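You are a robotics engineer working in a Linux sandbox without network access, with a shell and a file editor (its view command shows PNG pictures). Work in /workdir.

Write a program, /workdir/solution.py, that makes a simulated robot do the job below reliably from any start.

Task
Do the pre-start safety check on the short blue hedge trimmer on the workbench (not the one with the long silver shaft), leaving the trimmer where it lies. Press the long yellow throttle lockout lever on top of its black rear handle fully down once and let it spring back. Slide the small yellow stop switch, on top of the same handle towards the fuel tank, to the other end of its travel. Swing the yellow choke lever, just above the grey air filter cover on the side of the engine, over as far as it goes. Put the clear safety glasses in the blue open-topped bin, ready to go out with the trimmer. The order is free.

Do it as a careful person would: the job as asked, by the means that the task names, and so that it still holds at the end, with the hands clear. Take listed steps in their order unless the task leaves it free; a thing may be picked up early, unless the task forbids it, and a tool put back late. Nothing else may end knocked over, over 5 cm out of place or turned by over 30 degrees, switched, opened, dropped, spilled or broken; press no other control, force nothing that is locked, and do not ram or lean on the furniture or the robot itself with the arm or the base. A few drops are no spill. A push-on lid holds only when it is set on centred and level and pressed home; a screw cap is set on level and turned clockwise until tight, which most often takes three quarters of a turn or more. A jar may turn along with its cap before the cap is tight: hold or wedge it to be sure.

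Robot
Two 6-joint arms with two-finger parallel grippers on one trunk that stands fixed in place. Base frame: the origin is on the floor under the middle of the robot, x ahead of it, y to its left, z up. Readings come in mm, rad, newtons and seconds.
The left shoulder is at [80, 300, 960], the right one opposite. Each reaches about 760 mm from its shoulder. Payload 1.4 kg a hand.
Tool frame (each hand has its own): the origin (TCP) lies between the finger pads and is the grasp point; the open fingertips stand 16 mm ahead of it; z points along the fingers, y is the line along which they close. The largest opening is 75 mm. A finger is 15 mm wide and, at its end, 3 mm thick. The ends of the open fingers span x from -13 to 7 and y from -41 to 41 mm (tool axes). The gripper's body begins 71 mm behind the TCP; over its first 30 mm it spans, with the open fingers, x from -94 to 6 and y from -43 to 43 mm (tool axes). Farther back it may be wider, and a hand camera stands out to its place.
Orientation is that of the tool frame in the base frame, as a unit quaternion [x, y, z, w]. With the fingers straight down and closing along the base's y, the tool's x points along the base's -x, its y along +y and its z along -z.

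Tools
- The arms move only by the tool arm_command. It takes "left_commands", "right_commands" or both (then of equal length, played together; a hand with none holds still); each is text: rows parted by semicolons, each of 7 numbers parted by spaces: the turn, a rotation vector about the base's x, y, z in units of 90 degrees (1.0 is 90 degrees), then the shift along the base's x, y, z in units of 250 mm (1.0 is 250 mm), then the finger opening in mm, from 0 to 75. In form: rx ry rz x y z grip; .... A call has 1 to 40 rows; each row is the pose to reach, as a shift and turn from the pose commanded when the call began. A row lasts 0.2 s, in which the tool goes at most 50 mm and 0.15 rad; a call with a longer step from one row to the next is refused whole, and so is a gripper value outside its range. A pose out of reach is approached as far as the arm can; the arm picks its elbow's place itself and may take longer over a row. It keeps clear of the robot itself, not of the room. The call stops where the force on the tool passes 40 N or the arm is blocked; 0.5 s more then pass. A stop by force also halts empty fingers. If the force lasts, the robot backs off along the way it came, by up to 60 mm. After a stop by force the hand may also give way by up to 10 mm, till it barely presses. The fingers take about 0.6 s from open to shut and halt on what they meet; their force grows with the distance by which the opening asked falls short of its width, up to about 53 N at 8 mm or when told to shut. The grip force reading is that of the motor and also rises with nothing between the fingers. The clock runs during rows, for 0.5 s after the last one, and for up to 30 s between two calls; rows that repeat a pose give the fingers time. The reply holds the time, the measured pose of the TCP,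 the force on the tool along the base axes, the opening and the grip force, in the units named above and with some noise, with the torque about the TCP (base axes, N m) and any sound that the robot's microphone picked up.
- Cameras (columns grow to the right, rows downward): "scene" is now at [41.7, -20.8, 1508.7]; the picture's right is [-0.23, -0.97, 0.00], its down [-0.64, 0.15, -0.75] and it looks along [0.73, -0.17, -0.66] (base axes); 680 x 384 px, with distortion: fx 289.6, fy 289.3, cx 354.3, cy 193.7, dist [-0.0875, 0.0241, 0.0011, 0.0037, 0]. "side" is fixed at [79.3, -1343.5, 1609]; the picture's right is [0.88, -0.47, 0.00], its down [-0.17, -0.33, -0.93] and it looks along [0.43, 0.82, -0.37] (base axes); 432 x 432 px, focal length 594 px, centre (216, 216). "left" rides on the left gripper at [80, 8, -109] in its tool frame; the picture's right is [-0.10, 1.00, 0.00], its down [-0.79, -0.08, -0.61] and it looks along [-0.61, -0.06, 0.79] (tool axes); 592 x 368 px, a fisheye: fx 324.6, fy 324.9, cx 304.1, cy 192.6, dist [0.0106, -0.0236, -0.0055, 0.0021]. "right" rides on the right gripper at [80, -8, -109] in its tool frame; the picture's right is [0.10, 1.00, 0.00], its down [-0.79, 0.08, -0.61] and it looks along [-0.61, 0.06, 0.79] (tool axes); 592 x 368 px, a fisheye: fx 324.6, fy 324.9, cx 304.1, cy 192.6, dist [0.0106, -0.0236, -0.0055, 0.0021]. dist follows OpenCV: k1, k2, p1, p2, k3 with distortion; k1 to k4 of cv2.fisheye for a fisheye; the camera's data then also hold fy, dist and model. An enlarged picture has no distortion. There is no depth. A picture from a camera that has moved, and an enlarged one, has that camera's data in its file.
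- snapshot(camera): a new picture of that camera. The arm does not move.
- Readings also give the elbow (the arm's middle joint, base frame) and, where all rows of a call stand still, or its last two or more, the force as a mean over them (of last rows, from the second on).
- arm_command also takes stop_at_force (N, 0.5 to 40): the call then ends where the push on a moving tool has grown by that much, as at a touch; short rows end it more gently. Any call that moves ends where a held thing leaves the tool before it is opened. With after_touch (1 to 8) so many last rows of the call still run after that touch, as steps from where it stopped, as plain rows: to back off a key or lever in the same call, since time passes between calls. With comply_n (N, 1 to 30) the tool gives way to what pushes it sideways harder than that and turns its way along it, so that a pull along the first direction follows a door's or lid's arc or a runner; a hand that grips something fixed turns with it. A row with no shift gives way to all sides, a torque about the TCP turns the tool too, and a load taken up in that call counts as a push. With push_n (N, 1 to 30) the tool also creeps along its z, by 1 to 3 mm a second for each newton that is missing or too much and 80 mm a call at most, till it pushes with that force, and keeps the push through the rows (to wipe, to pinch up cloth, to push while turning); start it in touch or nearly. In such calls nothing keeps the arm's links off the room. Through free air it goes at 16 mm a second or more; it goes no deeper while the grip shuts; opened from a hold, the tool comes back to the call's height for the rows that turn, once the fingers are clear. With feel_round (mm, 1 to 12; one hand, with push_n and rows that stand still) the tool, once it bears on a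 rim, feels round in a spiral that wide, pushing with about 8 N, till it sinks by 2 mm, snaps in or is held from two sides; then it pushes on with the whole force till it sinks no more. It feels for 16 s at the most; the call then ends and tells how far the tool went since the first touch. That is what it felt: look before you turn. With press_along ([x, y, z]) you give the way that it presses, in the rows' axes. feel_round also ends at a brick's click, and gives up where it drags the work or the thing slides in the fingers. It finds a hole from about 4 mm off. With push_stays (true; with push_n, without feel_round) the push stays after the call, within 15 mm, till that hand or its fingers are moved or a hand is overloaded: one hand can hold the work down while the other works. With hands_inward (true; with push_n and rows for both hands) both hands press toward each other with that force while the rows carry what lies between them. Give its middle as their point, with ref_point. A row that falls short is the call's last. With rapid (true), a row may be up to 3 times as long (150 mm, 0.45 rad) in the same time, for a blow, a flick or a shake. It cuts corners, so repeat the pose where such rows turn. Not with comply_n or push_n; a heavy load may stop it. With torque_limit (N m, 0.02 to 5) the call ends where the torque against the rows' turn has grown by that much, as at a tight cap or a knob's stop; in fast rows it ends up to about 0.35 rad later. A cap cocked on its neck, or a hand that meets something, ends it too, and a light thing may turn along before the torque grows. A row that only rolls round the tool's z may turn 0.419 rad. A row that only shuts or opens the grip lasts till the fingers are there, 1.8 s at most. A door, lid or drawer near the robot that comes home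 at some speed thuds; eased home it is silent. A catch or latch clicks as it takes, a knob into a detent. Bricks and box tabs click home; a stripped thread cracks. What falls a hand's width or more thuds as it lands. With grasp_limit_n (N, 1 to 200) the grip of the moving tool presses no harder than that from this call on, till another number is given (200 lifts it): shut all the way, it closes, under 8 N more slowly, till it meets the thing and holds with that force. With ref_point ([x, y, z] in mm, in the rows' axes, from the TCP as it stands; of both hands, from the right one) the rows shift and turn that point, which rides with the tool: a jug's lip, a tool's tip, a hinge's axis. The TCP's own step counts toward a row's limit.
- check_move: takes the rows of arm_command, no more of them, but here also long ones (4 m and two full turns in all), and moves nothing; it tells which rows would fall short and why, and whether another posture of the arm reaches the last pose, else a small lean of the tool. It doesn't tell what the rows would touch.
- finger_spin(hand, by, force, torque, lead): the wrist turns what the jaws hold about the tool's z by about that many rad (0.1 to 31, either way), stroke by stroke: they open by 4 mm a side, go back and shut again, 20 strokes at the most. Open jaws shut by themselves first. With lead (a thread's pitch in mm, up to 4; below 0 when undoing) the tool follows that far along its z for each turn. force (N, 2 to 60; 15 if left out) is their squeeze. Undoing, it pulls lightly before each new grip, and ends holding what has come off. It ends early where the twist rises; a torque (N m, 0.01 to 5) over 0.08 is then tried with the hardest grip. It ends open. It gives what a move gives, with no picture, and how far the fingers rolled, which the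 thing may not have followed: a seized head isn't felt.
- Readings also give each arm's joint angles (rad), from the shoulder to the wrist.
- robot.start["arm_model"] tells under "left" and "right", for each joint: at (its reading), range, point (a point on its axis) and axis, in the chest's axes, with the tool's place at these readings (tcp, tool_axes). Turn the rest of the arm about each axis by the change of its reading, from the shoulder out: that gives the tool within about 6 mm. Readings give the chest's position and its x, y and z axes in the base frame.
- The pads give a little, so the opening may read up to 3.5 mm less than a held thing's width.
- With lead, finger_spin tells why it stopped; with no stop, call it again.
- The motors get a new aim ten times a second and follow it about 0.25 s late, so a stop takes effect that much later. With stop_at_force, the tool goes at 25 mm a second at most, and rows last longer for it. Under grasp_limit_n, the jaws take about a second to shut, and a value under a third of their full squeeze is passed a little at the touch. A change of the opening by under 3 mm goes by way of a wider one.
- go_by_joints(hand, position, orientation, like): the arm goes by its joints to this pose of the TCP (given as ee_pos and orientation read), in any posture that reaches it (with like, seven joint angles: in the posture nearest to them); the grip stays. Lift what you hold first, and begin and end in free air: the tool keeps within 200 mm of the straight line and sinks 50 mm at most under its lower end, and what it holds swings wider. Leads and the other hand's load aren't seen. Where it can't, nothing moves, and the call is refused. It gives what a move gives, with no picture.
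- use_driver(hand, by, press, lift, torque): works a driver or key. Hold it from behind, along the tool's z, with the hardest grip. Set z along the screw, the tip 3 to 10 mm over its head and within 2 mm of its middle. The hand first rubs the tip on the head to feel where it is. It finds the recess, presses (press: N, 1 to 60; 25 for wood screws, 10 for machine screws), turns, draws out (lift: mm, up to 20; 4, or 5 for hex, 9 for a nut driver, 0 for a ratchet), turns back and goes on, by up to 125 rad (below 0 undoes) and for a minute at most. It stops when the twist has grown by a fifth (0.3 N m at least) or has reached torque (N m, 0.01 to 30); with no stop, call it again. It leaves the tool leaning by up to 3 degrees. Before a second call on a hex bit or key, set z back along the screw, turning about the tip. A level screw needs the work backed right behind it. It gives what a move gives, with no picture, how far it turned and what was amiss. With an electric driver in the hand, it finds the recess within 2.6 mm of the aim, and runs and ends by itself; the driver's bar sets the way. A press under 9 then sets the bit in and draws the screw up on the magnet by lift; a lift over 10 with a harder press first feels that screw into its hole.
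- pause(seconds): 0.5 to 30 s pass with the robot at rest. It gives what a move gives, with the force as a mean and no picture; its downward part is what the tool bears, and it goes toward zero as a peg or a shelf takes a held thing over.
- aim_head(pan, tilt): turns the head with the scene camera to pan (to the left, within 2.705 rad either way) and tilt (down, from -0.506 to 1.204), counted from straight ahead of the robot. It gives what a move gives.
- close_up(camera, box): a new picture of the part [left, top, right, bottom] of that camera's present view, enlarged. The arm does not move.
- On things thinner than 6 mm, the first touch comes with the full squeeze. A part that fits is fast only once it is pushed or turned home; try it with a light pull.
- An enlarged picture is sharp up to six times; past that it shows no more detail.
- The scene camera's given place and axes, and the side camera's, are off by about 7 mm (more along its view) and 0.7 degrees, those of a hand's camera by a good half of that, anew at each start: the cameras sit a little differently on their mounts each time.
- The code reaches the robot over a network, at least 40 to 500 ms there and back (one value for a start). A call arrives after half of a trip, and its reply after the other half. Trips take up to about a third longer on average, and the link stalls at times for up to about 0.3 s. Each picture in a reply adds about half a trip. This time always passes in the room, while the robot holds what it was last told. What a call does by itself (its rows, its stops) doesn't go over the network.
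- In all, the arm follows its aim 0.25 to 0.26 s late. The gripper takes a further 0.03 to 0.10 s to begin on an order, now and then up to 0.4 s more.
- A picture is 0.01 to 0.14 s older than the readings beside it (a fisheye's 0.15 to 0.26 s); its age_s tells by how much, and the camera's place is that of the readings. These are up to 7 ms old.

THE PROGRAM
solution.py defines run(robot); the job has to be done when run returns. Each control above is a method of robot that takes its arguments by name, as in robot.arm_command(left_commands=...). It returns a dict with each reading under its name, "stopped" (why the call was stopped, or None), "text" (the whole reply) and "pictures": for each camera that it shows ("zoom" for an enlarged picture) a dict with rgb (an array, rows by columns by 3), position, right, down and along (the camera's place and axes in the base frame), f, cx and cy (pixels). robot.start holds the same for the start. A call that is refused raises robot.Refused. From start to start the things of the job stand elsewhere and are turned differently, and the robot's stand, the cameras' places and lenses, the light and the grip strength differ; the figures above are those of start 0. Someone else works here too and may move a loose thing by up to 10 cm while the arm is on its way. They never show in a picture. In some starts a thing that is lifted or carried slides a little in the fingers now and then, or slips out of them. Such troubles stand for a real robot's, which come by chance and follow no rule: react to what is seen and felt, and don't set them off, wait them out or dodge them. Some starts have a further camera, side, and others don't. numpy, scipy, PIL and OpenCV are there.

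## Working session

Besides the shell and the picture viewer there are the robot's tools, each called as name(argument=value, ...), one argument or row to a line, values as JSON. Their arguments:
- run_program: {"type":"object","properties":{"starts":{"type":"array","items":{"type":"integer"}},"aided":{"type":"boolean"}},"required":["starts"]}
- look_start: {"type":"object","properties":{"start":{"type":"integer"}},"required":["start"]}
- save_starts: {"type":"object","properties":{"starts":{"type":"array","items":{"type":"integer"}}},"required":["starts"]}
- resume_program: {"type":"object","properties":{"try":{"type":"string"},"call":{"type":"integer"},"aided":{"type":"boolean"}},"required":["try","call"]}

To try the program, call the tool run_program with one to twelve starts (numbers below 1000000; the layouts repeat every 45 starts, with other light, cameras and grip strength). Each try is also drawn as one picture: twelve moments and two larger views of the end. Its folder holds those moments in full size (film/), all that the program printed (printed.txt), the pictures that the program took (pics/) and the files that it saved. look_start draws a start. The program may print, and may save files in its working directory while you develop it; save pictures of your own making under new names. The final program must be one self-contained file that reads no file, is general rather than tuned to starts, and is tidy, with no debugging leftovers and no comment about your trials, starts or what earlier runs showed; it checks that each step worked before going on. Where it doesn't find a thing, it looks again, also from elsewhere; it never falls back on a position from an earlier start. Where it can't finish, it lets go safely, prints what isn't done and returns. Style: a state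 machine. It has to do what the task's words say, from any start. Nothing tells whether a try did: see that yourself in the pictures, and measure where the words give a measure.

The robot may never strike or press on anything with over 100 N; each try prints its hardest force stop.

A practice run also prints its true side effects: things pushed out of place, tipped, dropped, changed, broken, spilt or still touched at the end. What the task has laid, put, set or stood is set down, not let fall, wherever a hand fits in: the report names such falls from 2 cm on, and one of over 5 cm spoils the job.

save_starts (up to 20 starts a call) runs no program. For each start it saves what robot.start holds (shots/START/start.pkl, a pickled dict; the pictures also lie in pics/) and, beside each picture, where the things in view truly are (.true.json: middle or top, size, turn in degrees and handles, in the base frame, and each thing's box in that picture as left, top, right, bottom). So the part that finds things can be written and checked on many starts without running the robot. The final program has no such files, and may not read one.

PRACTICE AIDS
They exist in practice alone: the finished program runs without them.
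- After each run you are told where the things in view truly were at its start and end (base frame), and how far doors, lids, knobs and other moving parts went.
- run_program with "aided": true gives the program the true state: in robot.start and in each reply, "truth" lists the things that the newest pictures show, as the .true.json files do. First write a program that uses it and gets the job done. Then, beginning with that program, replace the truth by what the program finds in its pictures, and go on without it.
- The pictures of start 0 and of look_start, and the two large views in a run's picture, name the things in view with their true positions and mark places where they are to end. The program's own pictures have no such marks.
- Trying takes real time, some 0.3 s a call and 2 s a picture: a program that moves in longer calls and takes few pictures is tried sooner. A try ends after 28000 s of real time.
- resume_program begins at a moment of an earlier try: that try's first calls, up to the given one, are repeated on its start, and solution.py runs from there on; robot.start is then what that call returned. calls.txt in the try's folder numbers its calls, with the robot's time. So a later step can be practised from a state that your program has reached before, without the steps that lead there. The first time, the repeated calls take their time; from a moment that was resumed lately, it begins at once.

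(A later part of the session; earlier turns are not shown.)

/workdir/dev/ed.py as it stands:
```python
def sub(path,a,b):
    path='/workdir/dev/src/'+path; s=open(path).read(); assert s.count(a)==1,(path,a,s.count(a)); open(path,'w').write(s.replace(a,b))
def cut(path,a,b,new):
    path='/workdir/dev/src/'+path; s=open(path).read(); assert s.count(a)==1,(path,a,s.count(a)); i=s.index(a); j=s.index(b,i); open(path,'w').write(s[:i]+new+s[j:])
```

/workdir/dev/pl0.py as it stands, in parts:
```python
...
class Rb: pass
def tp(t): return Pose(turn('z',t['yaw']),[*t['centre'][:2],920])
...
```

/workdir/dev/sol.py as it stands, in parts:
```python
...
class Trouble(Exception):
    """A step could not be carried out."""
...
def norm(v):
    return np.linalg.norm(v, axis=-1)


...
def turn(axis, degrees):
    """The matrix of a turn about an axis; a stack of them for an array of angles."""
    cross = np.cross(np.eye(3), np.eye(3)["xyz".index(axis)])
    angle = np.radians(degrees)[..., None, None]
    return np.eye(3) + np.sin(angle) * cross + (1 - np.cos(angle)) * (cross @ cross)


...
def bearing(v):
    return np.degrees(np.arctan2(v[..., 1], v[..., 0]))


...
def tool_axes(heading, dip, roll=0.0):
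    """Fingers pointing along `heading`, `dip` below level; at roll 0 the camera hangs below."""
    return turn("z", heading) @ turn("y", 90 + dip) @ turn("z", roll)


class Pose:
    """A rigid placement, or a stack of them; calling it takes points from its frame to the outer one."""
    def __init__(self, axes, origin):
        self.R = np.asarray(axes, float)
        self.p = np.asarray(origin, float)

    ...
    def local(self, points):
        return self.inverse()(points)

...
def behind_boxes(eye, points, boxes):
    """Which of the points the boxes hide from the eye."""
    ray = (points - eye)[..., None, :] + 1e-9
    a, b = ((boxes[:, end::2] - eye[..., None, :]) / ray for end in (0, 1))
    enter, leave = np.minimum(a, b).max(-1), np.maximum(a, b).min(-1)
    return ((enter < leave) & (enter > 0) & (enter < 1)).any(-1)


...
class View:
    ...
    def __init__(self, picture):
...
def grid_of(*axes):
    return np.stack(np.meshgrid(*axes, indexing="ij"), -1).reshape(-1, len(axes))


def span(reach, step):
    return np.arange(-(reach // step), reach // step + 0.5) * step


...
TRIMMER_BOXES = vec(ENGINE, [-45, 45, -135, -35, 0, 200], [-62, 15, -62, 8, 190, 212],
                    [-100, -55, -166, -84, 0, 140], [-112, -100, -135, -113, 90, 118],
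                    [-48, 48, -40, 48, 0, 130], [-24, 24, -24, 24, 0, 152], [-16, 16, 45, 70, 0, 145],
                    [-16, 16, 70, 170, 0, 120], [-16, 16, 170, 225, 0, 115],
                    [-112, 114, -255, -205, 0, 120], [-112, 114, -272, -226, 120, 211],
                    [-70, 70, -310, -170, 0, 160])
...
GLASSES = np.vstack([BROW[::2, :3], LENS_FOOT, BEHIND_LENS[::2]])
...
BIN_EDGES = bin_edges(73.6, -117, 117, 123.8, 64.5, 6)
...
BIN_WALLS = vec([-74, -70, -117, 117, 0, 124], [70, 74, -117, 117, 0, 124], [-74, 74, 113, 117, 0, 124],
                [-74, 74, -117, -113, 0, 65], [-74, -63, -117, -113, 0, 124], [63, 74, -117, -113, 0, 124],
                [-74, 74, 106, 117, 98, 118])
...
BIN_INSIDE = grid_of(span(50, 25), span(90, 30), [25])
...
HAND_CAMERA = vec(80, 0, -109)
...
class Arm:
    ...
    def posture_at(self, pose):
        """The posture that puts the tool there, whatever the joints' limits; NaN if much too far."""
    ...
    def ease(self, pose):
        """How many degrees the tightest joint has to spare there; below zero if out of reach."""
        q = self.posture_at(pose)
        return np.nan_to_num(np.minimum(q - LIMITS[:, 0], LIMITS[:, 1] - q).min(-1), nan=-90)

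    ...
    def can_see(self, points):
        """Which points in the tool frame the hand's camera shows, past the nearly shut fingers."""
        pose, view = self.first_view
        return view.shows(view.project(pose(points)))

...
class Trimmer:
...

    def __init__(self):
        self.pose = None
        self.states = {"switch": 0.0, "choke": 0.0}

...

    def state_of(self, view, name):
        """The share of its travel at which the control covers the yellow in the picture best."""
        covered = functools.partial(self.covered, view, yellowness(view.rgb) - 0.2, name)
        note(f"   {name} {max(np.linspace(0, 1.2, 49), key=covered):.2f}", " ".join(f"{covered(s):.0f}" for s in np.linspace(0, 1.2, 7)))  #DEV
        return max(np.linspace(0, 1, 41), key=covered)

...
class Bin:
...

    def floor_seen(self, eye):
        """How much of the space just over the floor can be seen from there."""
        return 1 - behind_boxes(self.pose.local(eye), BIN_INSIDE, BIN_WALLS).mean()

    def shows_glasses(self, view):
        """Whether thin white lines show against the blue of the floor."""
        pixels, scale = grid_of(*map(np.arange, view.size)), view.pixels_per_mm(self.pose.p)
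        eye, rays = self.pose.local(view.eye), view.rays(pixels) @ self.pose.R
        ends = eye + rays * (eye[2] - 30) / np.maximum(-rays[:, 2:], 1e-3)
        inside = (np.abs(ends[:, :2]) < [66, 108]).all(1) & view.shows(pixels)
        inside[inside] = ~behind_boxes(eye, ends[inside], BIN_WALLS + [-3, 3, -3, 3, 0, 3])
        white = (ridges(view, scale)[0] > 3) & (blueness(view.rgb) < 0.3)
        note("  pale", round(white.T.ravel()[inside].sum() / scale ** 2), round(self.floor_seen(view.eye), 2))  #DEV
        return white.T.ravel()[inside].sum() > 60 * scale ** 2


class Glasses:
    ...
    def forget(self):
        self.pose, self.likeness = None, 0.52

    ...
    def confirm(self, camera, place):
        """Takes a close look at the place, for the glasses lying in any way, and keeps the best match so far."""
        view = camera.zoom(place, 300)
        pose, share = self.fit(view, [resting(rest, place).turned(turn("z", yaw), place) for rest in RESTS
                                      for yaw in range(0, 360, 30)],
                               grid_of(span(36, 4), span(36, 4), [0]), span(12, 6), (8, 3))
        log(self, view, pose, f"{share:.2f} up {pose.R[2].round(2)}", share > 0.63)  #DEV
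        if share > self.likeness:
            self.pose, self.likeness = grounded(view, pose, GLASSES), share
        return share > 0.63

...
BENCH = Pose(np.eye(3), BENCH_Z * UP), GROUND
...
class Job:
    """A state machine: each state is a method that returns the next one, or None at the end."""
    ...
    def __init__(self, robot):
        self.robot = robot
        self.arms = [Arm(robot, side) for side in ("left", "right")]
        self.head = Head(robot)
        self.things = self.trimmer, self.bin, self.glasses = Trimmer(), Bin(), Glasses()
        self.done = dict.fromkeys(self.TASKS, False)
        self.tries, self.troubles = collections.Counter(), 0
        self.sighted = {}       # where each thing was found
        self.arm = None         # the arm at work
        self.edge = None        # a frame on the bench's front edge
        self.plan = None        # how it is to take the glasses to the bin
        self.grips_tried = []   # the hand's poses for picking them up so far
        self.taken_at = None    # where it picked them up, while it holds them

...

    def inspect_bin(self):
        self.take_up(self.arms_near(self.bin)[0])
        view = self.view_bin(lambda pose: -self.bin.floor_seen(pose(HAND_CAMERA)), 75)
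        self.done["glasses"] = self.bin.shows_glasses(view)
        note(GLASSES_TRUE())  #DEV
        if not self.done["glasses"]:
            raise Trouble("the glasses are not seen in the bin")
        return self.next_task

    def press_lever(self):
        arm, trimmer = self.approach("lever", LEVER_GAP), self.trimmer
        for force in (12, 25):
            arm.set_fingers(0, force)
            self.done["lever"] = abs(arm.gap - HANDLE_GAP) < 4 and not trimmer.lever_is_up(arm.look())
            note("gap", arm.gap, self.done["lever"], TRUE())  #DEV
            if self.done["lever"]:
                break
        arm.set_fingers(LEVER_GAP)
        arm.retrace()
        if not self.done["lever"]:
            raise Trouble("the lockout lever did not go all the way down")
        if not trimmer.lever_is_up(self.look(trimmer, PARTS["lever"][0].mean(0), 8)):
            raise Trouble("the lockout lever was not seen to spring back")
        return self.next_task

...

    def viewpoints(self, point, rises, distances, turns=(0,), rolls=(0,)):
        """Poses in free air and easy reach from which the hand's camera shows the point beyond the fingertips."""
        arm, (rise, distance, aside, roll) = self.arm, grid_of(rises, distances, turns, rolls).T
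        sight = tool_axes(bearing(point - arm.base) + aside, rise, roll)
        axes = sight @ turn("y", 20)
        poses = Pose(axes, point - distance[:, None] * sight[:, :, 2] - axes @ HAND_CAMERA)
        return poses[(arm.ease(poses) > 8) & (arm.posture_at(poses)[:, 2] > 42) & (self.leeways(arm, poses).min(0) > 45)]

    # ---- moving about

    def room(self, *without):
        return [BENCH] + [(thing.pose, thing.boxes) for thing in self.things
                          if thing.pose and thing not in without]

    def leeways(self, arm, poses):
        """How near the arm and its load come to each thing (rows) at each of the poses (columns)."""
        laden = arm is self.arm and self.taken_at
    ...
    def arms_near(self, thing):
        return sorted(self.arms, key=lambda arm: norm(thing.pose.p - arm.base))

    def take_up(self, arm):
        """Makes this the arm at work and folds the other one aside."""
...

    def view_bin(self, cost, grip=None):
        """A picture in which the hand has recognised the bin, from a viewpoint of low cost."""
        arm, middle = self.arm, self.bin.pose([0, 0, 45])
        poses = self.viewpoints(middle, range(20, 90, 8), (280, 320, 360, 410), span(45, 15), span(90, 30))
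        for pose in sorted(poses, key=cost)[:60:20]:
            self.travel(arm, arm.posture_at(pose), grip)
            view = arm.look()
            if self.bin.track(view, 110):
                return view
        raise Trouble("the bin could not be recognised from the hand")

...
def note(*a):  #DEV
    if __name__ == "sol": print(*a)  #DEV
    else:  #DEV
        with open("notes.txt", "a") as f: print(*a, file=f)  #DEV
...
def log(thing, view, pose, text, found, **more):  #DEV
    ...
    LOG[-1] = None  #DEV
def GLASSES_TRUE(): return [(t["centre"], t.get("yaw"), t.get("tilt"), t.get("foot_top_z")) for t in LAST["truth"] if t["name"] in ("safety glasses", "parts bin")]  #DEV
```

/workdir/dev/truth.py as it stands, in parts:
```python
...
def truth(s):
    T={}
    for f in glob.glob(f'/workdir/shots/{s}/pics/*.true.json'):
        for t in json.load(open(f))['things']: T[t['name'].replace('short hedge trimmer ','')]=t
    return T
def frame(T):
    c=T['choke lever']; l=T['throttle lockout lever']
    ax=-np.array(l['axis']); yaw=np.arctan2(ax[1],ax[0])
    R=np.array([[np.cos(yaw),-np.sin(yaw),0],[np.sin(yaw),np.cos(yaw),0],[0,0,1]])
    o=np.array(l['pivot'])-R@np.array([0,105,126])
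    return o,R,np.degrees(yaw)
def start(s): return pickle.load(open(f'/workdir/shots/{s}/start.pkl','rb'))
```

```bash
cd /workdir/dev; python3 - <<'E'
from ed import *
cut('50_job.py','    def viewpoints(self','    # ---- moving about','''    def viewpoints(self, point, rises, distances, turns=(0,), rolls=(0,), squints=(0,)):
        """Poses in free air and easy reach from which the hand's camera shows the point beyond the fingertips,
        or with a squint to one side of them."""
        arm, (rise, distance, aside, roll, squint) = self.arm, grid_of(rises, distances, turns, rolls, squints).T
        sight = tool_axes(bearing(point - arm.base) + aside, rise, roll)
        axes = sight @ turn("x", squint) @ turn("y", 20)
        poses = Pose(axes, point - distance[:, None] * sight[:, :, 2] - axes @ HAND_CAMERA)
        poses = poses[(arm.ease(poses) > 8) & (arm.posture_at(poses)[:, 2] > 42)]
        return poses[self.leeways(arm, poses).min(0) > 45]

''')
E
./build.sh
cat > vp.py <<'E'
from pl0 import tr,Rb,tp,time
from sol import *
for s in range(45):
    T=tr.truth(s); r=Rb(); r.start=tr.start(s); o,R,yaw=tr.frame(T); j=Job(r); j.trimmer.pose=Pose(R,o); j.bin.pose=tp(T['parts bin']); j.arm=arm=j.arms_near(j.bin)[0]
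    out=[]
    for sq in ((0,),(0,-25,25)):
        t0=time.time(); poses=j.viewpoints(j.bin.pose([0,0,45]), range(20, 90, 8), (280, 320, 360, 410), span(45, 15), span(90, 30),sq)
        vis=np.array([~behind_boxes(j.bin.pose.local(p(HAND_CAMERA)),BIN_INSIDE,BIN_WALLS) for p in poses]); un=np.ones(len(BIN_INSIDE),bool); c=[]
        for k in range(3):
            b=vis[:,un].sum(1).argmax(); un&=~vis[b]; c.append(35-un.sum())
        out.append((len(poses.p),*map(int,c)))
    print(s,round(norm((j.bin.pose.p-arm.base)[:2])),*out,end=' | ' if s%3<2 else '\n')
E
python3 vp.py
```

```text
0 652 (165, 35, 35, 35) (505, 35, 35, 35) | 1 560 (230, 30, 34, 34) (738, 35, 35, 35) | 2 549 (265, 35, 35, 35) (827, 35, 35, 35)
3 434 (124, 35, 35, 35) (583, 35, 35, 35) | 4 556 (229, 30, 34, 34) (736, 35, 35, 35) | 5 556 (259, 30, 34, 34) (814, 35, 35, 35)
6 599 (190, 30, 32, 32) (608, 35, 35, 35) | 7 575 (243, 35, 35, 35) (750, 35, 35, 35) | 8 561 (223, 30, 34, 34) (704, 35, 35, 35)
9 622 (180, 35, 35, 35) (583, 35, 35, 35) | 10 650 (166, 35, 35, 35) (511, 35, 35, 35) | 11 470 (162, 35, 35, 35) (645, 35, 35, 35)
12 538 (260, 35, 35, 35) (834, 35, 35, 35) | 13 541 (208, 30, 34, 34) (708, 35, 35, 35) | 14 472 (166, 35, 35, 35) (637, 35, 35, 35)
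15 587 (223, 28, 28, 28) (691, 35, 35, 35) | 16 495 (161, 35, 35, 35) (631, 35, 35, 35) | 17 495 (173, 35, 35, 35) (655, 35, 35, 35)
18 587 (262, 34, 34, 34) (805, 35, 35, 35) | 19 517 (262, 28, 28, 28) (852, 35, 35, 35) | 20 544 (265, 28, 28, 28) (827, 35, 35, 35)
21 480 (211, 35, 35, 35) (758, 35, 35, 35) | 22 473 (254, 34, 34, 34) (851, 35, 35, 35) | 23 719 (114, 20, 26, 26) (367, 30, 33, 33)
24 673 (203, 21, 22, 22) (603, 28, 28, 28) | 25 564 (207, 30, 34, 34) (665, 35, 35, 35) | 26 540 (178, 35, 35, 35) (627, 35, 35, 35)
27 475 (167, 35, 35, 35) (657, 35, 35, 35) | 28 672 (210, 21, 21, 21) (620, 35, 35, 35) | 29 550 (232, 30, 34, 34) (737, 35, 35, 35)
30 646 (214, 30, 34, 34) (643, 35, 35, 35) | 31 696 (160, 16, 17, 17) (482, 28, 28, 28) | 32 610 (190, 25, 29, 30) (615, 35, 35, 35)
33 547 (195, 30, 33, 33) (656, 35, 35, 35) | 34 556 (205, 35, 35, 35) (688, 35, 35, 35) | 35 538 (257, 30, 34, 34) (826, 35, 35, 35)
36 695 (159, 30, 34, 34) (485, 35, 35, 35) | 37 465 (182, 30, 34, 34) (703, 35, 35, 35) | 38 478 (164, 30, 33, 33) (639, 35, 35, 35)
39 544 (219, 30, 34, 34) (723, 35, 35, 35) | 40 520 (206, 35, 35, 35) (715, 35, 35, 35) | 41 514 (206, 30, 34, 34) (720, 35, 35, 35)
42 465 (161, 35, 35, 35) (644, 35, 35, 35) | 43 617 (231, 30, 34, 34) (710, 35, 35, 35) | 44 662 (224, 21, 21, 21) (667, 35, 35, 35)
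```

```bash
cd /workdir/dev; python3 - <<'E'
from ed import *
cut('35_find.py','    def floor_seen(self, eye):','    def shows_glasses','''    def floor_seen(self, *eyes):
        """How much of the space just over the floor can be seen from these places."""
        return 1 - behind_boxes(self.pose.local(eyes)[:, None], BIN_INSIDE, BIN_WALLS).all(0).mean()

''')
sub('35_find.py','''    def __init__(self):
        self.forget()
''','''    def __init__(self, trimmer):
        self.trimmer = trimmer
        self.forget()
''')
sub('35_find.py','''        log(self, view, pose, f"{share:.2f} up {pose.R[2].round(2)}", share > 0.63)  #DEV
''','''        log(self, view, pose, f"{share:.2f} up {pose.R[2].round(2)} hid {self.trimmer.hides(view.eye, pose(GLASSES)):.1f}", share > 0.63)  #DEV
        if self.trimmer.hides(view.eye, pose(GLASSES)) > 0.6:
            return False
''')
sub('35_find.py','''    def state_of(self, view, name):''','''    def hides(self, eye, points):
        """The share of the points that lie behind or inside the trimmer, seen from there."""
        return behind_boxes(self.pose.local(eye), self.pose.local(points), TRIMMER_BOXES).mean()

    def state_of(self, view, name):''')
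sub('50_job.py','''        self.things = self.trimmer, self.bin, self.glasses = Trimmer(), Bin(), Glasses()
''','''        self.trimmer, self.bin = Trimmer(), Bin()
        self.glasses = Glasses(self.trimmer)
''')
sub('50_job.py','''        return [BENCH] + [(thing.pose, thing.boxes) for thing in self.things
''','''        return [BENCH] + [(thing.pose, thing.boxes) for thing in (self.trimmer, self.bin, self.glasses)
''')
cut('50_job.py','    def inspect_bin(self):','    def press_lever','''    def inspect_bin(self):
        """Looks into the bin, and again from elsewhere for the parts of its floor that were hidden."""
        arm, eyes = self.take_up(self.arms_near(self.bin)[0]), []

        def cost(pose):
            eye, framed = pose(HAND_CAMERA), arm.can_see(pose.local(self.bin.pose(BIN_EDGES[:, :3])))
            return sum(norm(eye - earlier) < 100 for earlier in eyes) - self.bin.floor_seen(eye, *eyes) - framed.mean()

        for _ in range(3):
            view = self.view_bin(cost, 75, squints=(0, -25, 25))
            self.done["glasses"] = self.bin.shows_glasses(view)
            note(GLASSES_TRUE())  #DEV
            if self.done["glasses"]:
                return self.next_task
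            eyes.append(view.eye)
        raise Trouble("the glasses are not seen in the bin")

''')
sub('50_job.py','''    def view_bin(self, cost, grip=None):''','''    def view_bin(self, cost, grip=None, squints=(0,)):''')
sub('50_job.py','''span(45, 15), span(90, 30))''','''span(45, 15), span(90, 30), squints)''')
E
grep -n "things" src/*.py; ./build.sh
cat > vp.py <<'E'
from pl0 import tr,Rb,tp,time
from sol import *
for s in range(45):
    T=tr.truth(s); r=Rb(); r.start=tr.start(s); o,R,yaw=tr.frame(T); j=Job(r); j.trimmer.pose=Pose(R,o); j.bin.pose=tp(T['parts bin']); j.arm=arm=j.arms_near(j.bin)[0]
    t0=time.time(); poses=j.viewpoints(j.bin.pose([0,0,45]), range(20, 90, 8), (280, 320, 360, 410), span(45, 15), span(90, 30),(0,-25,25)); eyes=[]; out=[]
    fr=lambda pose:arm.can_see(pose.local(j.bin.pose(BIN_EDGES[:, :3]))).mean()
    for k in range(2):
        b=min(poses,key=lambda p:sum(norm(p(HAND_CAMERA)-e)<100 for e in eyes)-j.bin.floor_seen(p(HAND_CAMERA),*eyes)-fr(p)); eyes.append(b(HAND_CAMERA))
        out+=[f'{j.bin.floor_seen(*eyes):.2f}/{fr(b):.2f}']+([str(arm.posture_at(b).round().astype(int).tolist()).replace(', ',' ')] if k==0 else [])
    print(s,*out,end=' | ' if s%3<2 else '\n')
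print(time.time()-t0)
E
python3 vp.py
```

```text
src/35_find.py:3:# ---------------------------------------------------------------- finding and following things
src/38_plan.py:67:    """Other poses for the glasses on the bench, safely away from its edge and clear of the things on it."""
src/50_job.py:277:        """To the posture, by that one of several ways which best keeps clear of things."""
0 1.00/1.00 [-24 12 77 27 -7 -103] 1.00/1.00 | 1 1.00/0.86 [-18 19 49 61 -3 105] 1.00/1.00 | 2 1.00/0.96 [-22 10 54 61 -16 -93] 1.00/1.00
3 1.00/1.00 [-2 -35 113 37 6 103] 1.00/1.00 | 4 1.00/0.93 [3 18 51 61 3 -105] 1.00/1.00 | 5 1.00/0.78 [-37 18 51 61 -3 105] 1.00/1.00
6 1.00/0.88 [-19 29 44 56 -3 105] 1.00/1.00 | 7 1.00/0.96 [-13 -8 87 36 -10 -104] 1.00/1.00 | 8 1.00/0.86 [7 20 49 61 3 -105] 1.00/1.00
9 1.00/1.00 [-12 2 78 36 -9 -104] 1.00/1.00 | 10 1.00/1.00 [0 15 72 29 16 -92] 1.00/1.00 | 11 1.00/1.00 [-18 -38 125 22 -14 -101] 1.00/1.00
12 1.00/0.85 [-27 -1 71 53 3 106] 1.00/1.00 | 13 1.00/0.95 [2 13 68 49 4 -105] 1.00/1.00 | 14 1.00/1.00 [-6 -22 107 33 23 -88] 1.00/1.00
15 0.80/0.93 [-78 10 58 54 -4 -106] 0.80/1.00 | 16 1.00/1.00 [0 -18 104 31 22 -89] 1.00/1.00 | 17 1.00/1.00 [-27 -1 65 65 -28 60] 1.00/1.00
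18 1.00/0.85 [9 10 58 54 4 106] 1.00/1.00 | 19 1.00/0.82 [-24 13 44 73 -3 106] 1.00/1.00 | 20 0.80/0.93 [-25 0 69 53 -3 -106] 0.80/1.00
21 1.00/0.92 [-37 4 55 71 -3 105] 1.00/1.00 | 22 1.00/0.89 [-22 2 57 71 3 -105] 1.00/1.00 | 23 0.86/0.88 [1 40 43 34 15 -93] 0.86/1.00
24 0.80/0.72 [-10 35 42 45 -2 -104] 0.80/1.00 | 25 1.00/0.86 [-16 21 47 62 -3 105] 1.00/1.00 | 26 1.00/1.00 [-43 1 77 48 -43 74] 1.00/1.00
27 1.00/1.00 [-11 -26 109 32 -7 -103] 1.00/1.00 | 28 0.69/0.93 [-9 14 64 37 -9 -104] 0.69/1.00 | 29 1.00/0.93 [17 20 54 58 36 -75] 1.00/1.00
30 1.00/0.78 [-9 25 49 49 2 105] 1.00/1.00 | 31 0.80/0.84 [-13 20 56 39 9 104] 0.80/1.00 | 32 1.00/0.92 [8 22 54 49 17 -92] 1.00/1.00
33 1.00/0.98 [12 23 53 57 19 -91] 1.00/1.00 | 34 1.00/1.00 [-3 6 81 37 40 -77] 1.00/1.00 | 35 1.00/0.84 [3 23 44 67 20 -90] 1.00/1.00
36 1.00/0.88 [-5 20 56 39 9 104] 1.00/1.00 | 37 1.00/0.98 [-10 1 59 71 -4 105] 1.00/1.00 | 38 1.00/1.00 [1 3 56 71 3 -105] 1.00/1.00
39 1.00/0.92 [-12 15 55 60 -3 105] 1.00/1.00 | 40 1.00/0.99 [-6 -19 95 39 -10 -105] 1.00/1.00 | 41 1.00/1.00 [-15 13 45 73 -3 106] 1.00/1.00
42 1.00/1.00 [-42 -23 107 34 -24 88] 1.00/1.00 | 43 1.00/0.93 [-8 18 47 57 -4 -106] 1.00/1.00 | 44 1.00/0.64 [-13 33 55 35 1 104] 1.00/1.00
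0.15543556213378906
```

```bash
cd /workdir/dev; python3 - <<'E'
from ed import *
sub('50_job.py','''            return sum(norm(eye - earlier) < 100 for earlier in eyes) - self.bin.floor_seen(eye, *eyes) - framed.mean()
''','''            repeats = sum(norm(eye - earlier) < 100 for earlier in eyes)
            return repeats - self.bin.floor_seen(eye, *eyes) - framed.mean() / (1 + 2 * len(eyes))
''')
E
./build.sh xg.py
```

```text
(no output)
```

run_program(
  starts=[293,294,298,301,306,314,285,302],
  aided=true,
)

```text
start 293: the program ran to its end; ended at 153 s after 76 calls; force stops 0; side effects: trimmer lockout was not taken as far as it goes; trimmer choke was not taken as far as it goes; picture: runs/048_start293/film.png
truly, at the start (base frame, mm): short hedge trimmer throttle lockout lever middle [740.0, 298.0, 1046.0], turned to -0.0 degrees (shut 0.0, open 9.0); short hedge trimmer stop switch middle [740.0, 239.0, 1065.0], slid to -0.0 (shut 0.0, open 11.0); short hedge trimmer choke lever middle [678.0, 27.0, 1065.0], turned to 0.0 degrees (shut 0.0, open 45.0); safety glasses middle [552.0, -105.0, 941.0], turned 73.0 degrees; parts bin middle [773.0, -396.0, 982.0], turned 109.0 degrees; safety glasses left temple middle [522.0, -100.0, 947.0], turned to -0.0 degrees (shut 0.0, open 88.0); safety glasses right temple middle [531.0, -94.0, 947.0], turned to 0.0 degrees (shut 0.0, open 88.0); short hedge trimmer throttle trigger middle [740.0, 260.0, 1012.0], turned to -0.0 degrees (shut 0.0, open 22.0); short hedge trimmer primer bulb middle [682.0, 86.0, 995.0], slid to -0.0 (shut 0.0, open 6.0); short hedge trimmer filter cover knob middle [636.0, 33.0, 1023.0], turned to 0.0 degrees (shut 0.0, open 90.0); short hedge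 trimmer air filter cover middle [651.0, 33.0, 1024.0], turned to 0.0 degrees (shut 0.0, open 100.0); short hedge trimmer fuel cap middle [740.0, 158.0, 1062.0], turned -90.0 degrees; short hedge trimmer starter handle middle [695.0, 123.0, 1123.0], slid to -0.0 (shut 0.0, open 450.0); short hedge trimmer spark plug boot middle [705.0, -42.0, 1036.0], turned to -0.0 degrees (shut 0.0, open 38.0); short hedge trimmer middle [742.0, 114.0, 1024.0], turned -90.0 degrees
truly, at the end (base frame, mm): short hedge trimmer throttle lockout lever middle [740.0, 298.0, 1046.0], turned to -0.0 degrees (shut 0.0, open 9.0); short hedge trimmer stop switch middle [740.0, 239.0, 1065.0], slid to -0.0 (shut 0.0, open 11.0); short hedge trimmer choke lever middle [678.0, 27.0, 1065.0], turned to 0.0 degrees (shut 0.0, open 45.0); safety glasses middle [783.0, -415.0, 944.0], turned -1.0 degrees; parts bin middle [773.0, -396.0, 982.0], turned 109.0 degrees
truly, parts that move: short hedge trimmer throttle lockout lever turns from 0 (shut) to 9 (open) degrees: -0 at the start, -0 to -0 on the way, -0 at the end; short hedge trimmer stop switch slides from 0 (shut) to 11 (open) mm: -0 at the start, -0 to -0 on the way, -0 at the end; short hedge trimmer choke lever turns from 0 (shut) to 45 (open) degrees: 0 at the start, 0 to 0 on the way, 0 at the end; safety glasses left temple turns from 0 (shut) to 88 (open) degrees: -0 at the start, -0 to 2.3 on the way, -0 at the end; safety glasses right temple turns from 0 (shut) to 88 (open) degrees: 0 at the start, 0 to 0.6 on the way, -0 at the end; short hedge trimmer throttle trigger turns from 0 (shut) to 22 (open) degrees: -0 at the start, -0 to -0 on the way, -0 at the end; short hedge trimmer primer bulb slides from 0 (shut) to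 6 (open) mm: -0 at the start, -0 to -0 on the way, -0 at the end; short hedge trimmer filter cover knob turns from 0 (shut) to 90 (open) degrees: 0 at the start, 0 to 0 on the way, 0 at the end
The whole job is done.

start 294: the program ran to its end; ended at 90 s after 52 calls; force stops 0; side effects: trimmer lockout was not taken as far as it goes; trimmer choke was not taken as far as it goes; picture: runs/048_start294/film.png
truly, at the start (base frame, mm): short hedge trimmer throttle lockout lever middle [690.0, 263.0, 1046.0], turned to -0.0 degrees (shut 0.0, open 9.0); short hedge trimmer stop switch middle [690.0, 204.0, 1065.0], slid to -0.0 (shut 0.0, open 11.0); short hedge trimmer choke lever middle [628.0, -8.0, 1065.0], turned to 0.0 degrees (shut 0.0, open 45.0); safety glasses middle [494.0, -108.0, 941.0], turned -97.0 degrees; parts bin middle [714.0, -461.0, 982.0], turned -15.0 degrees; safety glasses right temple middle [517.0, -115.0, 947.0], turned to -0.0 degrees (shut 0.0, open 88.0); safety glasses left temple middle [525.0, -107.0, 947.0], turned to -0.0 degrees (shut 0.0, open 88.0); short hedge trimmer throttle trigger middle [690.0, 225.0, 1012.0], turned to -0.0 degrees (shut 0.0, open 22.0); short hedge trimmer primer bulb middle [632.0, 51.0, 995.0], slid to -0.0 (shut 0.0, open 6.0); short hedge trimmer spark plug boot middle [655.0, -77.0, 1036.0], turned to -0.0 degrees (shut 0.0, open 38.0); short hedge trimmer filter cover knob middle [586.0, -2.0, 1023.0], turned to 0.0 degrees (shut 0.0, open 90.0); short hedge trimmer fuel cap middle [690.0, 123.0, 1062.0], turned -90.0 degrees; short hedge trimmer air filter cover middle [601.0, -2.0, 1024.0], turned to 0.0 degrees (shut 0.0, open 100.0); short hedge trimmer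 starter handle middle [645.0, 88.0, 1123.0], slid to -0.0 (shut 0.0, open 450.0); short hedge trimmer middle [692.0, 79.0, 1024.0], turned -90.0 degrees
truly, at the end (base frame, mm): short hedge trimmer throttle lockout lever middle [690.0, 263.0, 1046.0], turned to -0.0 degrees (shut 0.0, open 9.0); short hedge trimmer stop switch middle [690.0, 204.0, 1065.0], slid to -0.0 (shut 0.0, open 11.0); short hedge trimmer choke lever middle [628.0, -8.0, 1065.0], turned to 0.0 degrees (shut 0.0, open 45.0); safety glasses middle [751.0, -492.0, 944.0], turned -97.0 degrees; parts bin middle [720.0, -462.0, 982.0], turned -14.0 degrees
truly, parts that move: short hedge trimmer throttle lockout lever turns from 0 (shut) to 9 (open) degrees: -0 at the start, -0 to -0 on the way, -0 at the end; short hedge trimmer stop switch slides from 0 (shut) to 11 (open) mm: -0 at the start, -0 to -0 on the way, -0 at the end; short hedge trimmer choke lever turns from 0 (shut) to 45 (open) degrees: 0 at the start, 0 to 0 on the way, 0 at the end; safety glasses right temple turns from 0 (shut) to 88 (open) degrees: -0 at the start, -0 to 0.7 on the way, -0 at the end; safety glasses left temple turns from 0 (shut) to 88 (open) degrees: -0 at the start, -0 to -0 on the way, -0 at the end; short hedge trimmer throttle trigger turns from 0 (shut) to 22 (open) degrees: -0 at the start, -0 to -0 on the way, -0 at the end; short hedge trimmer primer bulb slides from 0 (shut) to 6 (open) mm: -0 at the start, -0 to -0 on the way, -0 at the end; short hedge trimmer spark plug boot turns from 0 (shut) to 38 (open) degrees: -0 at the start, -0 to -0 on the way, -0 at the end
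The whole job is done.

start 298: the program ran to its end; ended at 149 s after 76 calls; force stops 0; side effects: trimmer lockout was not taken as far as it goes; trimmer choke was not taken as far as it goes; safety glasses was let fall 3 cm into its place; picture: runs/048_start298/film.png
truly, at the start (base frame, mm): short hedge trimmer throttle lockout lever middle [740.0, 337.0, 1046.0], turned to -0.0 degrees (shut 0.0, open 9.0); short hedge trimmer choke lever middle [678.0, 66.0, 1065.0], turned to 0.0 degrees (shut 0.0, open 45.0); safety glasses middle [566.0, -120.0, 941.0], turned -116.0 degrees; parts bin middle [727.0, -383.0, 982.0], turned 157.0 degrees; safety glasses right temple middle [586.0, -135.0, 947.0], turned to -0.0 degrees (shut 0.0, open 88.0); safety glasses left temple middle [596.0, -130.0, 947.0], turned to -0.0 degrees (shut 0.0, open 88.0); short hedge trimmer primer bulb middle [682.0, 125.0, 995.0], slid to -0.0 (shut 0.0, open 6.0); short hedge trimmer filter cover knob middle [636.0, 72.0, 1023.0], turned to 0.0 degrees (shut 0.0, open 90.0); short hedge trimmer throttle trigger middle [740.0, 299.0, 1012.0], turned to -0.0 degrees (shut 0.0, open 22.0); short hedge trimmer air filter cover middle [651.0, 72.0, 1024.0], turned to 0.0 degrees (shut 0.0, open 100.0); short hedge trimmer fuel cap middle [740.0, 197.0, 1062.0], turned -90.0 degrees; short hedge trimmer starter handle middle [695.0, 162.0, 1123.0], slid to -0.0 (shut 0.0, open 450.0); short hedge trimmer middle [742.0, 153.0, 1024.0], turned -90.0 degrees
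truly, at the end (base frame, mm): short hedge trimmer throttle lockout lever middle [740.0, 337.0, 1046.0], turned to -0.0 degrees (shut 0.0, open 9.0); short hedge trimmer choke lever middle [678.0, 66.0, 1065.0], turned to 0.0 degrees (shut 0.0, open 45.0); safety glasses middle [718.0, -402.0, 945.0], turned -156.0 degrees; parts bin middle [727.0, -383.0, 982.0], turned 157.0 degrees
truly, parts that move: short hedge trimmer throttle lockout lever turns from 0 (shut) to 9 (open) degrees: -0 at the start, -0 to -0 on the way, -0 at the end; short hedge trimmer choke lever turns from 0 (shut) to 45 (open) degrees: 0 at the start, 0 to 0 on the way, 0 at the end; safety glasses right temple turns from 0 (shut) to 88 (open) degrees: -0 at the start, -0 to 0.4 on the way, -0 at the end; safety glasses left temple turns from 0 (shut) to 88 (open) degrees: -0 at the start, -0 to 0.1 on the way, 0 at the end; short hedge trimmer primer bulb slides from 0 (shut) to 6 (open) mm: -0 at the start, -0 to -0 on the way, -0 at the end; short hedge trimmer filter cover knob turns from 0 (shut) to 90 (open) degrees: 0 at the start, 0 to 0 on the way, 0 at the end; short hedge trimmer throttle trigger turns from 0 (shut) to 22 (open) degrees: -0 at the start, -0 to -0 on the way, -0 at the end; short hedge trimmer air filter cover turns from 0 (shut) to 100 (open) degrees: 0 at the start, 0 to 0 on the way, 0 at the end
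The whole job is done.

start 301: the program ran to its end; ended at 193 s after 99 calls; force stops 0; side effects: trimmer lockout was not taken as far as it goes; trimmer choke was not taken as far as it goes; picture: runs/048_start301/film.png
truly, at the start (base frame, mm): short hedge trimmer throttle lockout lever middle [740.0, 143.0, 1046.0], turned to -0.0 degrees (shut 0.0, open 9.0); short hedge trimmer stop switch middle [740.0, 84.0, 1065.0], slid to -0.0 (shut 0.0, open 11.0); short hedge trimmer choke lever middle [678.0, -128.0, 1065.0], turned to 0.0 degrees (shut 0.0, open 45.0); safety glasses middle [557.0, -389.0, 941.0], turned -103.0 degrees; parts bin middle [734.0, -474.0, 982.0], turned -173.0 degrees; safety glasses right temple middle [579.0, -399.0, 947.0], turned to -0.0 degrees (shut 0.0, open 88.0); safety glasses left temple middle [588.0, -392.0, 947.0], turned to -0.0 degrees (shut 0.0, open 88.0); short hedge trimmer filter cover knob middle [636.0, -122.0, 1023.0], turned to 0.0 degrees (shut 0.0, open 90.0); short hedge trimmer air filter cover middle [651.0, -122.0, 1024.0], turned to 0.0 degrees (shut 0.0, open 100.0); short hedge trimmer spark plug boot middle [705.0, -197.0, 1036.0], turned to -0.0 degrees (shut 0.0, open 38.0); short hedge trimmer primer bulb middle [682.0, -69.0, 995.0], slid to -0.0 (shut 0.0, open 6.0); short hedge trimmer throttle trigger middle [740.0, 105.0, 1012.0], turned to -0.0 degrees (shut 0.0, open 22.0); short hedge trimmer middle [742.0, -41.0, 1024.0], turned -90.0 degrees
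truly, at the end (base frame, mm): short hedge trimmer throttle lockout lever middle [740.0, 143.0, 1046.0], turned to -0.0 degrees (shut 0.0, open 9.0); short hedge trimmer stop switch middle [740.0, 84.0, 1065.0], slid to -0.0 (shut 0.0, open 11.0); short hedge trimmer choke lever middle [678.0, -128.0, 1065.0], turned to 0.0 degrees (shut 0.0, open 45.0); safety glasses middle [739.0, -498.0, 944.0], turned -62.0 degrees; parts bin middle [734.0, -474.0, 982.0], turned -173.0 degrees
truly, parts that move: short hedge trimmer throttle lockout lever turns from 0 (shut) to 9 (open) degrees: -0 at the start, -0 to -0 on the way, -0 at the end; short hedge trimmer stop switch slides from 0 (shut) to 11 (open) mm: -0 at the start, -0 to -0 on the way, -0 at the end; short hedge trimmer choke lever turns from 0 (shut) to 45 (open) degrees: 0 at the start, 0 to 0 on the way, 0 at the end; safety glasses right temple turns from 0 (shut) to 88 (open) degrees: -0 at the start, -0 to 0.2 on the way, -0 at the end; safety glasses left temple turns from 0 (shut) to 88 (open) degrees: -0 at the start, -0 to 0.2 on the way, -0 at the end; short hedge trimmer filter cover knob turns from 0 (shut) to 90 (open) degrees: 0 at the start, 0 to 0 on the way, 0 at the end; short hedge trimmer air filter cover turns from 0 (shut) to 100 (open) degrees: 0 at the start, 0 to 0 on the way, 0 at the end; short hedge trimmer spark plug boot turns from 0 (shut) to 38 (open) degrees: -0 at the start, -0 to -0 on the way, -0 at the end
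Trouble: the glasses slipped out of the fingers.
The whole job is done.

start 306: the program ran to its end; ended at 359 s after 168 calls; force stops 0; side effects: trimmer lockout was not taken as far as it goes; trimmer choke was not taken as far as it goes; picture: runs/048_start306/film.png
truly, at the start (base frame, mm): short hedge trimmer throttle lockout lever middle [740.0, 338.0, 1046.0], turned to -0.0 degrees (shut 0.0, open 9.0); short hedge trimmer stop switch middle [740.0, 279.0, 1065.0], slid to -0.0 (shut 0.0, open 11.0); short hedge trimmer choke lever middle [678.0, 67.0, 1065.0], turned to 0.0 degrees (shut 0.0, open 45.0); safety glasses middle [549.0, 10.0, 941.0], turned 103.0 degrees; parts bin middle [751.0, -378.0, 982.0], turned -146.0 degrees; safety glasses right temple middle [525.0, 9.0, 947.0], turned to -0.0 degrees (shut 0.0, open 88.0); safety glasses left temple middle [520.0, -1.0, 947.0], turned to 0.0 degrees (shut 0.0, open 88.0); short hedge trimmer primer bulb middle [682.0, 126.0, 995.0], slid to -0.0 (shut 0.0, open 6.0); short hedge trimmer filter cover knob middle [636.0, 73.0, 1023.0], turned to 0.0 degrees (shut 0.0, open 90.0); short hedge trimmer air filter cover middle [651.0, 73.0, 1024.0], turned to 0.0 degrees (shut 0.0, open 100.0); short hedge trimmer throttle trigger middle [740.0, 300.0, 1012.0], turned to -0.0 degrees (shut 0.0, open 22.0); short hedge trimmer fuel cap middle [740.0, 198.0, 1062.0], turned -90.0 degrees; short hedge trimmer starter handle middle [695.0, 163.0, 1123.0], slid to -0.0 (shut 0.0, open 450.0); short hedge trimmer middle [742.0, 154.0, 1024.0], turned -90.0 degrees
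truly, at the end (base frame, mm): short hedge trimmer throttle lockout lever middle [740.0, 338.0, 1046.0], turned to -0.0 degrees (shut 0.0, open 9.0); short hedge trimmer stop switch middle [740.0, 279.0, 1065.0], slid to -0.0 (shut 0.0, open 11.0); short hedge trimmer choke lever middle [678.0, 67.0, 1065.0], turned to 0.0 degrees (shut 0.0, open 45.0); safety glasses middle [760.0, -340.0, 945.0], turned 153.0 degrees; parts bin middle [751.0, -378.0, 982.0], turned -146.0 degrees
truly, parts that move: short hedge trimmer throttle lockout lever turns from 0 (shut) to 9 (open) degrees: -0 at the start, -0 to -0 on the way, -0 at the end; short hedge trimmer stop switch slides from 0 (shut) to 11 (open) mm: -0 at the start, -0 to -0 on the way, -0 at the end; short hedge trimmer choke lever turns from 0 (shut) to 45 (open) degrees: 0 at the start, 0 to 0 on the way, 0 at the end; safety glasses right temple turns from 0 (shut) to 88 (open) degrees: -0 at the start, -0 to 1.4 on the way, -0 at the end; safety glasses left temple turns from 0 (shut) to 88 (open) degrees: 0 at the start, 0 to 3.9 on the way, 0 at the end; short hedge trimmer primer bulb slides from 0 (shut) to 6 (open) mm: -0 at the start, -0 to -0 on the way, -0 at the end; short hedge trimmer filter cover knob turns from 0 (shut) to 90 (open) degrees: 0 at the start, 0 to 0 on the way, 0 at the end; short hedge trimmer air filter cover turns from 0 (shut) to 100 (open) degrees: 0 at the start, 0 to 0 on the way, 0 at the end
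Trouble: the glasses could not be recognised from the hand.
solution.py:1841: RuntimeWarning: invalid value encountered in cast
  return f"x={hand.p[0]:.0f} dip={np.degrees(np.arccos(abs(load.R[2, 0]))):.0f} fwd={load(GLASSES_MIDDLE)[0]:.0f} lean={lean:.0f} q={G and arm.posture_at(G @ hand).round().astype(int).tolist()} -> fall={rel(load(GLASSES_MIDDLE))[2] - 28:.0f} low={pts[:, 2].min() - 3:.0f} tilt={np.degrees(np.arccos((rel @ load).R[2, 2])):.0f} roll={elevation(rel.R[:, 1]):.0f} clear={clearance(room, *arm.spheres(B @ rel, 26)):.0f} q={arm.posture_at(B @ rel).round().astype(int).tolist()}"  #DEV
Trouble: the hand could not be lined up with the glasses.
Trouble: the hand could not be lined up with the glasses.
Trouble: the hand could not be lined up with the glasses.
The whole job is done.

start 314: the program ran to its end; ended at 170 s after 93 calls; force stops 0; side effects: trimmer lockout was not taken as far as it goes; trimmer choke was not taken as far as it goes; picture: runs/048_start314/film.png
truly, at the start (base frame, mm): short hedge trimmer throttle lockout lever middle [733.0, 320.0, 1046.0], turned to -0.0 degrees (shut 0.0, open 9.0); short hedge trimmer choke lever middle [671.0, 49.0, 1065.0], turned to 0.0 degrees (shut 0.0, open 45.0); safety glasses middle [711.0, -202.0, 941.0], turned -169.0 degrees; parts bin middle [716.0, -388.0, 982.0], turned 6.0 degrees; safety glasses right temple middle [712.0, -226.0, 947.0], turned to -0.0 degrees (shut 0.0, open 88.0); safety glasses left temple middle [722.0, -231.0, 947.0], turned to -0.0 degrees (shut 0.0, open 88.0); short hedge trimmer primer bulb middle [675.0, 108.0, 995.0], slid to -0.0 (shut 0.0, open 6.0); short hedge trimmer throttle trigger middle [733.0, 282.0, 1012.0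], turned to -0.0 degrees (shut 0.0, open 22.0); short hedge trimmer filter cover knob middle [629.0, 55.0, 1023.0], turned to 0.0 degrees (shut 0.0, open 90.0); short hedge trimmer air filter cover middle [644.0, 55.0, 1024.0], turned to 0.0 degrees (shut 0.0, open 100.0); short hedge trimmer fuel cap middle [733.0, 180.0, 1062.0], turned -90.0 degrees; short hedge trimmer starter handle middle [688.0, 145.0, 1123.0], slid to -0.0 (shut 0.0, open 450.0); short hedge trimmer middle [735.0, 136.0, 1024.0], turned -90.0 degrees; short hedge trimmer spark plug boot middle [698.0, -20.0, 1036.0], turned to -0.0 degrees (shut 0.0, open 38.0)
truly, at the end (base frame, mm): short hedge trimmer throttle lockout lever middle [733.0, 320.0, 1046.0], turned to -0.0 degrees (shut 0.0, open 9.0); short hedge trimmer choke lever middle [671.0, 49.0, 1065.0], turned to 0.0 degrees (shut 0.0, open 45.0); safety glasses middle [728.0, -342.0, 945.0], turned -140.0 degrees; parts bin middle [733.0, -382.0, 982.0], turned 0.0 degrees
truly, parts that move: short hedge trimmer throttle lockout lever turns from 0 (shut) to 9 (open) degrees: -0 at the start, -0 to -0 on the way, -0 at the end; short hedge trimmer choke lever turns from 0 (shut) to 45 (open) degrees: 0 at the start, 0 to 0 on the way, 0 at the end; safety glasses right temple turns from 0 (shut) to 88 (open) degrees: -0 at the start, -0 to 0.4 on the way, -0 at the end; safety glasses left temple turns from 0 (shut) to 88 (open) degrees: -0 at the start, -0 to 1.7 on the way, 1.2 at the end; short hedge trimmer primer bulb slides from 0 (shut) to 6 (open) mm: -0 at the start, -0 to -0 on the way, -0 at the end; short hedge trimmer throttle trigger turns from 0 (shut) to 22 (open) degrees: -0 at the start, -0 to -0 on the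 way, -0 at the end; short hedge trimmer filter cover knob turns from 0 (shut) to 90 (open) degrees: 0 at the start, 0 to 0 on the way, 0 at the end; short hedge trimmer air filter cover turns from 0 (shut) to 100 (open) degrees: 0 at the start, 0 to 0 on the way, 0 at the end
Trouble: the glasses could not be recognised from the hand.
The whole job is done.

start 285: the program ran to its end; ended at 107 s after 58 calls; force stops 0; side effects: trimmer lockout was not taken as far as it goes; trimmer choke was not taken as far as it goes; picture: runs/048_start285/film.png
truly, at the start (base frame, mm): short hedge trimmer throttle lockout lever middle [679.0, -438.0, 1046.0], turned to -0.0 degrees (shut 0.0, open 9.0); short hedge trimmer stop switch middle [637.0, -480.0, 1065.0], slid to -0.0 (shut 0.0, open 11.0); short hedge trimmer choke lever middle [444.0, -586.0, 1065.0], turned to 0.0 degrees (shut 0.0, open 45.0); safety glasses middle [300.0, -580.0, 941.0], turned 23.0 degrees; parts bin middle [167.0, -877.0, 982.0], turned 112.0 degrees; safety glasses right temple middle [295.0, -556.0, 947.0], turned to -0.0 degrees (shut 0.0, open 88.0); short hedge trimmer filter cover knob middle [418.0, -552.0, 1023.0], turned to 0.0 degrees (shut 0.0, open 90.0); short hedge trimmer air filter cover middle [429.0, -563.0, 1024.0], turned to 0.0 degrees (shut 0.0, open 100.0); short hedge trimmer primer bulb middle [488.0, -547.0, 995.0], slid to -0.0 (shut 0.0, open 6.0); short hedge trimmer middle [550.0, -570.0, 1024.0], turned -135.0 degrees; short hedge trimmer starter handle middle [524.0, -531.0, 1123.0], slid to -0.0 (shut 0.0, open 450.0); short hedge trimmer spark plug boot middle [414.0, -654.0, 1036.0], turned to -0.0 degrees (shut 0.0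, open 38.0); short hedge trimmer throttle trigger middle [652.0, -465.0, 1012.0], turned to -0.0 degrees (shut 0.0, open 22.0); short hedge trimmer fuel cap middle [580.0, -537.0, 1062.0], turned -135.0 degrees
truly, at the end (base frame, mm): short hedge trimmer throttle lockout lever middle [679.0, -438.0, 1046.0], turned to -0.0 degrees (shut 0.0, open 9.0); short hedge trimmer stop switch middle [637.0, -480.0, 1065.0], slid to -0.0 (shut 0.0, open 11.0); short hedge trimmer choke lever middle [444.0, -586.0, 1065.0], turned to 0.0 degrees (shut 0.0, open 45.0); safety glasses middle [220.0, -856.0, 965.0], turned 123.0 degrees; parts bin middle [167.0, -877.0, 982.0], turned 112.0 degrees; short hedge trimmer filter cover knob middle [418.0, -552.0, 1023.0], turned to 0.0 degrees (shut 0.0, open 90.0); short hedge trimmer air filter cover middle [429.0, -563.0, 1024.0], turned to 0.0 degrees (shut 0.0, open 100.0); short hedge trimmer spark plug boot middle [414.0, -654.0, 1036.0], turned to -0.0 degrees (shut 0.0, open 38.0); short hedge trimmer starter handle middle [524.0, -531.0, 1123.0], slid to -0.0 (shut 0.0, open 450.0); safety glasses right temple middle [196.0, -866.0, 966.0], turned to 1.2 degrees (shut 0.0, open 88.0); short hedge trimmer middle [550.0, -570.0, 1024.0], turned -135.0 degrees; short hedge trimmer fuel cap middle [580.0, -537.0, 1062.0], turned -135.0 degrees
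truly, parts that move: short hedge trimmer throttle lockout lever turns from 0 (shut) to 9 (open) degrees: -0 at the start, -0 to -0 on the way, -0 at the end; short hedge trimmer stop switch slides from 0 (shut) to 11 (open) mm: -0 at the start, -0 to -0 on the way, -0 at the end; short hedge trimmer choke lever turns from 0 (shut) to 45 (open) degrees: 0 at the start, 0 to 0 on the way, 0 at the end; safety glasses right temple turns from 0 (shut) to 88 (open) degrees: -0 at the start, -0 to 1.2 on the way, 1.2 at the end; short hedge trimmer filter cover knob turns from 0 (shut) to 90 (open) degrees: 0 at the start, 0 to 0 on the way, 0 at the end; short hedge trimmer air filter cover turns from 0 (shut) to 100 (open) degrees: 0 at the start, 0 to 0 on the way, 0 at the end; short hedge trimmer primer bulb slides from 0 (shut) to 6 (open) mm: -0 at the start, -0 to -0 on the way, -0 at the end; short hedge trimmer starter handle slides from 0 (shut) to 450 (open) mm: -0 at the start, -0 to -0 on the way, -0 at the end
The whole job is done.

start 302: the program ran to its end; ended at 85 s after 50 calls; force stops 0; side effects: trimmer lockout was not taken as far as it goes; trimmer choke was not taken as far as it goes; picture: runs/048_start302/film.png
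truly, at the start (base frame, mm): short hedge trimmer throttle lockout lever middle [690.0, 367.0, 1046.0], turned to -0.0 degrees (shut 0.0, open 9.0); short hedge trimmer stop switch middle [690.0, 308.0, 1065.0], slid to -0.0 (shut 0.0, open 11.0); short hedge trimmer choke lever middle [628.0, 96.0, 1065.0], turned to 0.0 degrees (shut 0.0, open 45.0); safety glasses middle [512.0, -67.0, 941.0], turned 121.0 degrees; parts bin middle [668.0, -340.0, 982.0], turned 61.0 degrees; safety glasses left temple middle [488.0, -87.0, 947.0], turned to 0.0 degrees (shut 0.0, open 88.0); short hedge trimmer primer bulb middle [632.0, 155.0, 995.0], slid to -0.0 (shut 0.0, open 6.0); safety glasses right temple middle [490.0, -76.0, 947.0], turned to -0.0 degrees (shut 0.0, open 88.0); short hedge trimmer filter cover knob middle [586.0, 102.0, 1023.0], turned to 0.0 degrees (shut 0.0, open 90.0); short hedge trimmer air filter cover middle [601.0, 102.0, 1024.0], turned to 0.0 degrees (shut 0.0, open 100.0); short hedge trimmer throttle trigger middle [690.0, 329.0, 1012.0], turned to -0.0 degrees (shut 0.0, open 22.0); short hedge trimmer fuel cap middle [690.0, 227.0, 1062.0], turned -90.0 degrees; short hedge trimmer starter handle middle [645.0, 192.0, 1123.0], slid to -0.0 (shut 0.0, open 450.0); short hedge trimmer middle [692.0, 183.0, 1024.0], turned -90.0 degrees; short hedge trimmer spark plug boot middle [655.0, 27.0, 1036.0], turned to -0.0 degrees (shut 0.0, open 38.0)
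truly, at the end (base frame, mm): short hedge trimmer throttle lockout lever middle [690.0, 367.0, 1046.0], turned to -0.0 degrees (shut 0.0, open 9.0); short hedge trimmer stop switch middle [690.0, 308.0, 1065.0], slid to -0.0 (shut 0.0, open 11.0); short hedge trimmer choke lever middle [628.0, 96.0, 1065.0], turned to 0.0 degrees (shut 0.0, open 45.0); safety glasses middle [642.0, -312.0, 945.0], turned -161.0 degrees; parts bin middle [668.0, -340.0, 982.0], turned 61.0 degrees
truly, parts that move: short hedge trimmer throttle lockout lever turns from 0 (shut) to 9 (open) degrees: -0 at the start, -0 to -0 on the way, -0 at the end; short hedge trimmer stop switch slides from 0 (shut) to 11 (open) mm: -0 at the start, -0 to -0 on the way, -0 at the end; short hedge trimmer choke lever turns from 0 (shut) to 45 (open) degrees: 0 at the start, 0 to 0 on the way, 0 at the end; safety glasses left temple turns from 0 (shut) to 88 (open) degrees: 0 at the start, 0 to 2.5 on the way, 1.8 at the end; short hedge trimmer primer bulb slides from 0 (shut) to 6 (open) mm: -0 at the start, -0 to -0 on the way, -0 at the end; safety glasses right temple turns from 0 (shut) to 88 (open) degrees: -0 at the start, -0 to 0.8 on the way, 0 at the end; short hedge trimmer filter cover knob turns from 0 (shut) to 90 (open) degrees: 0 at the start, 0 to 0 on the way, 0 at the end; short hedge trimmer air filter cover turns from 0 (shut) to 100 (open) degrees: 0 at the start, 0 to 0 on the way, 0 at the end
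The whole job is done.
```

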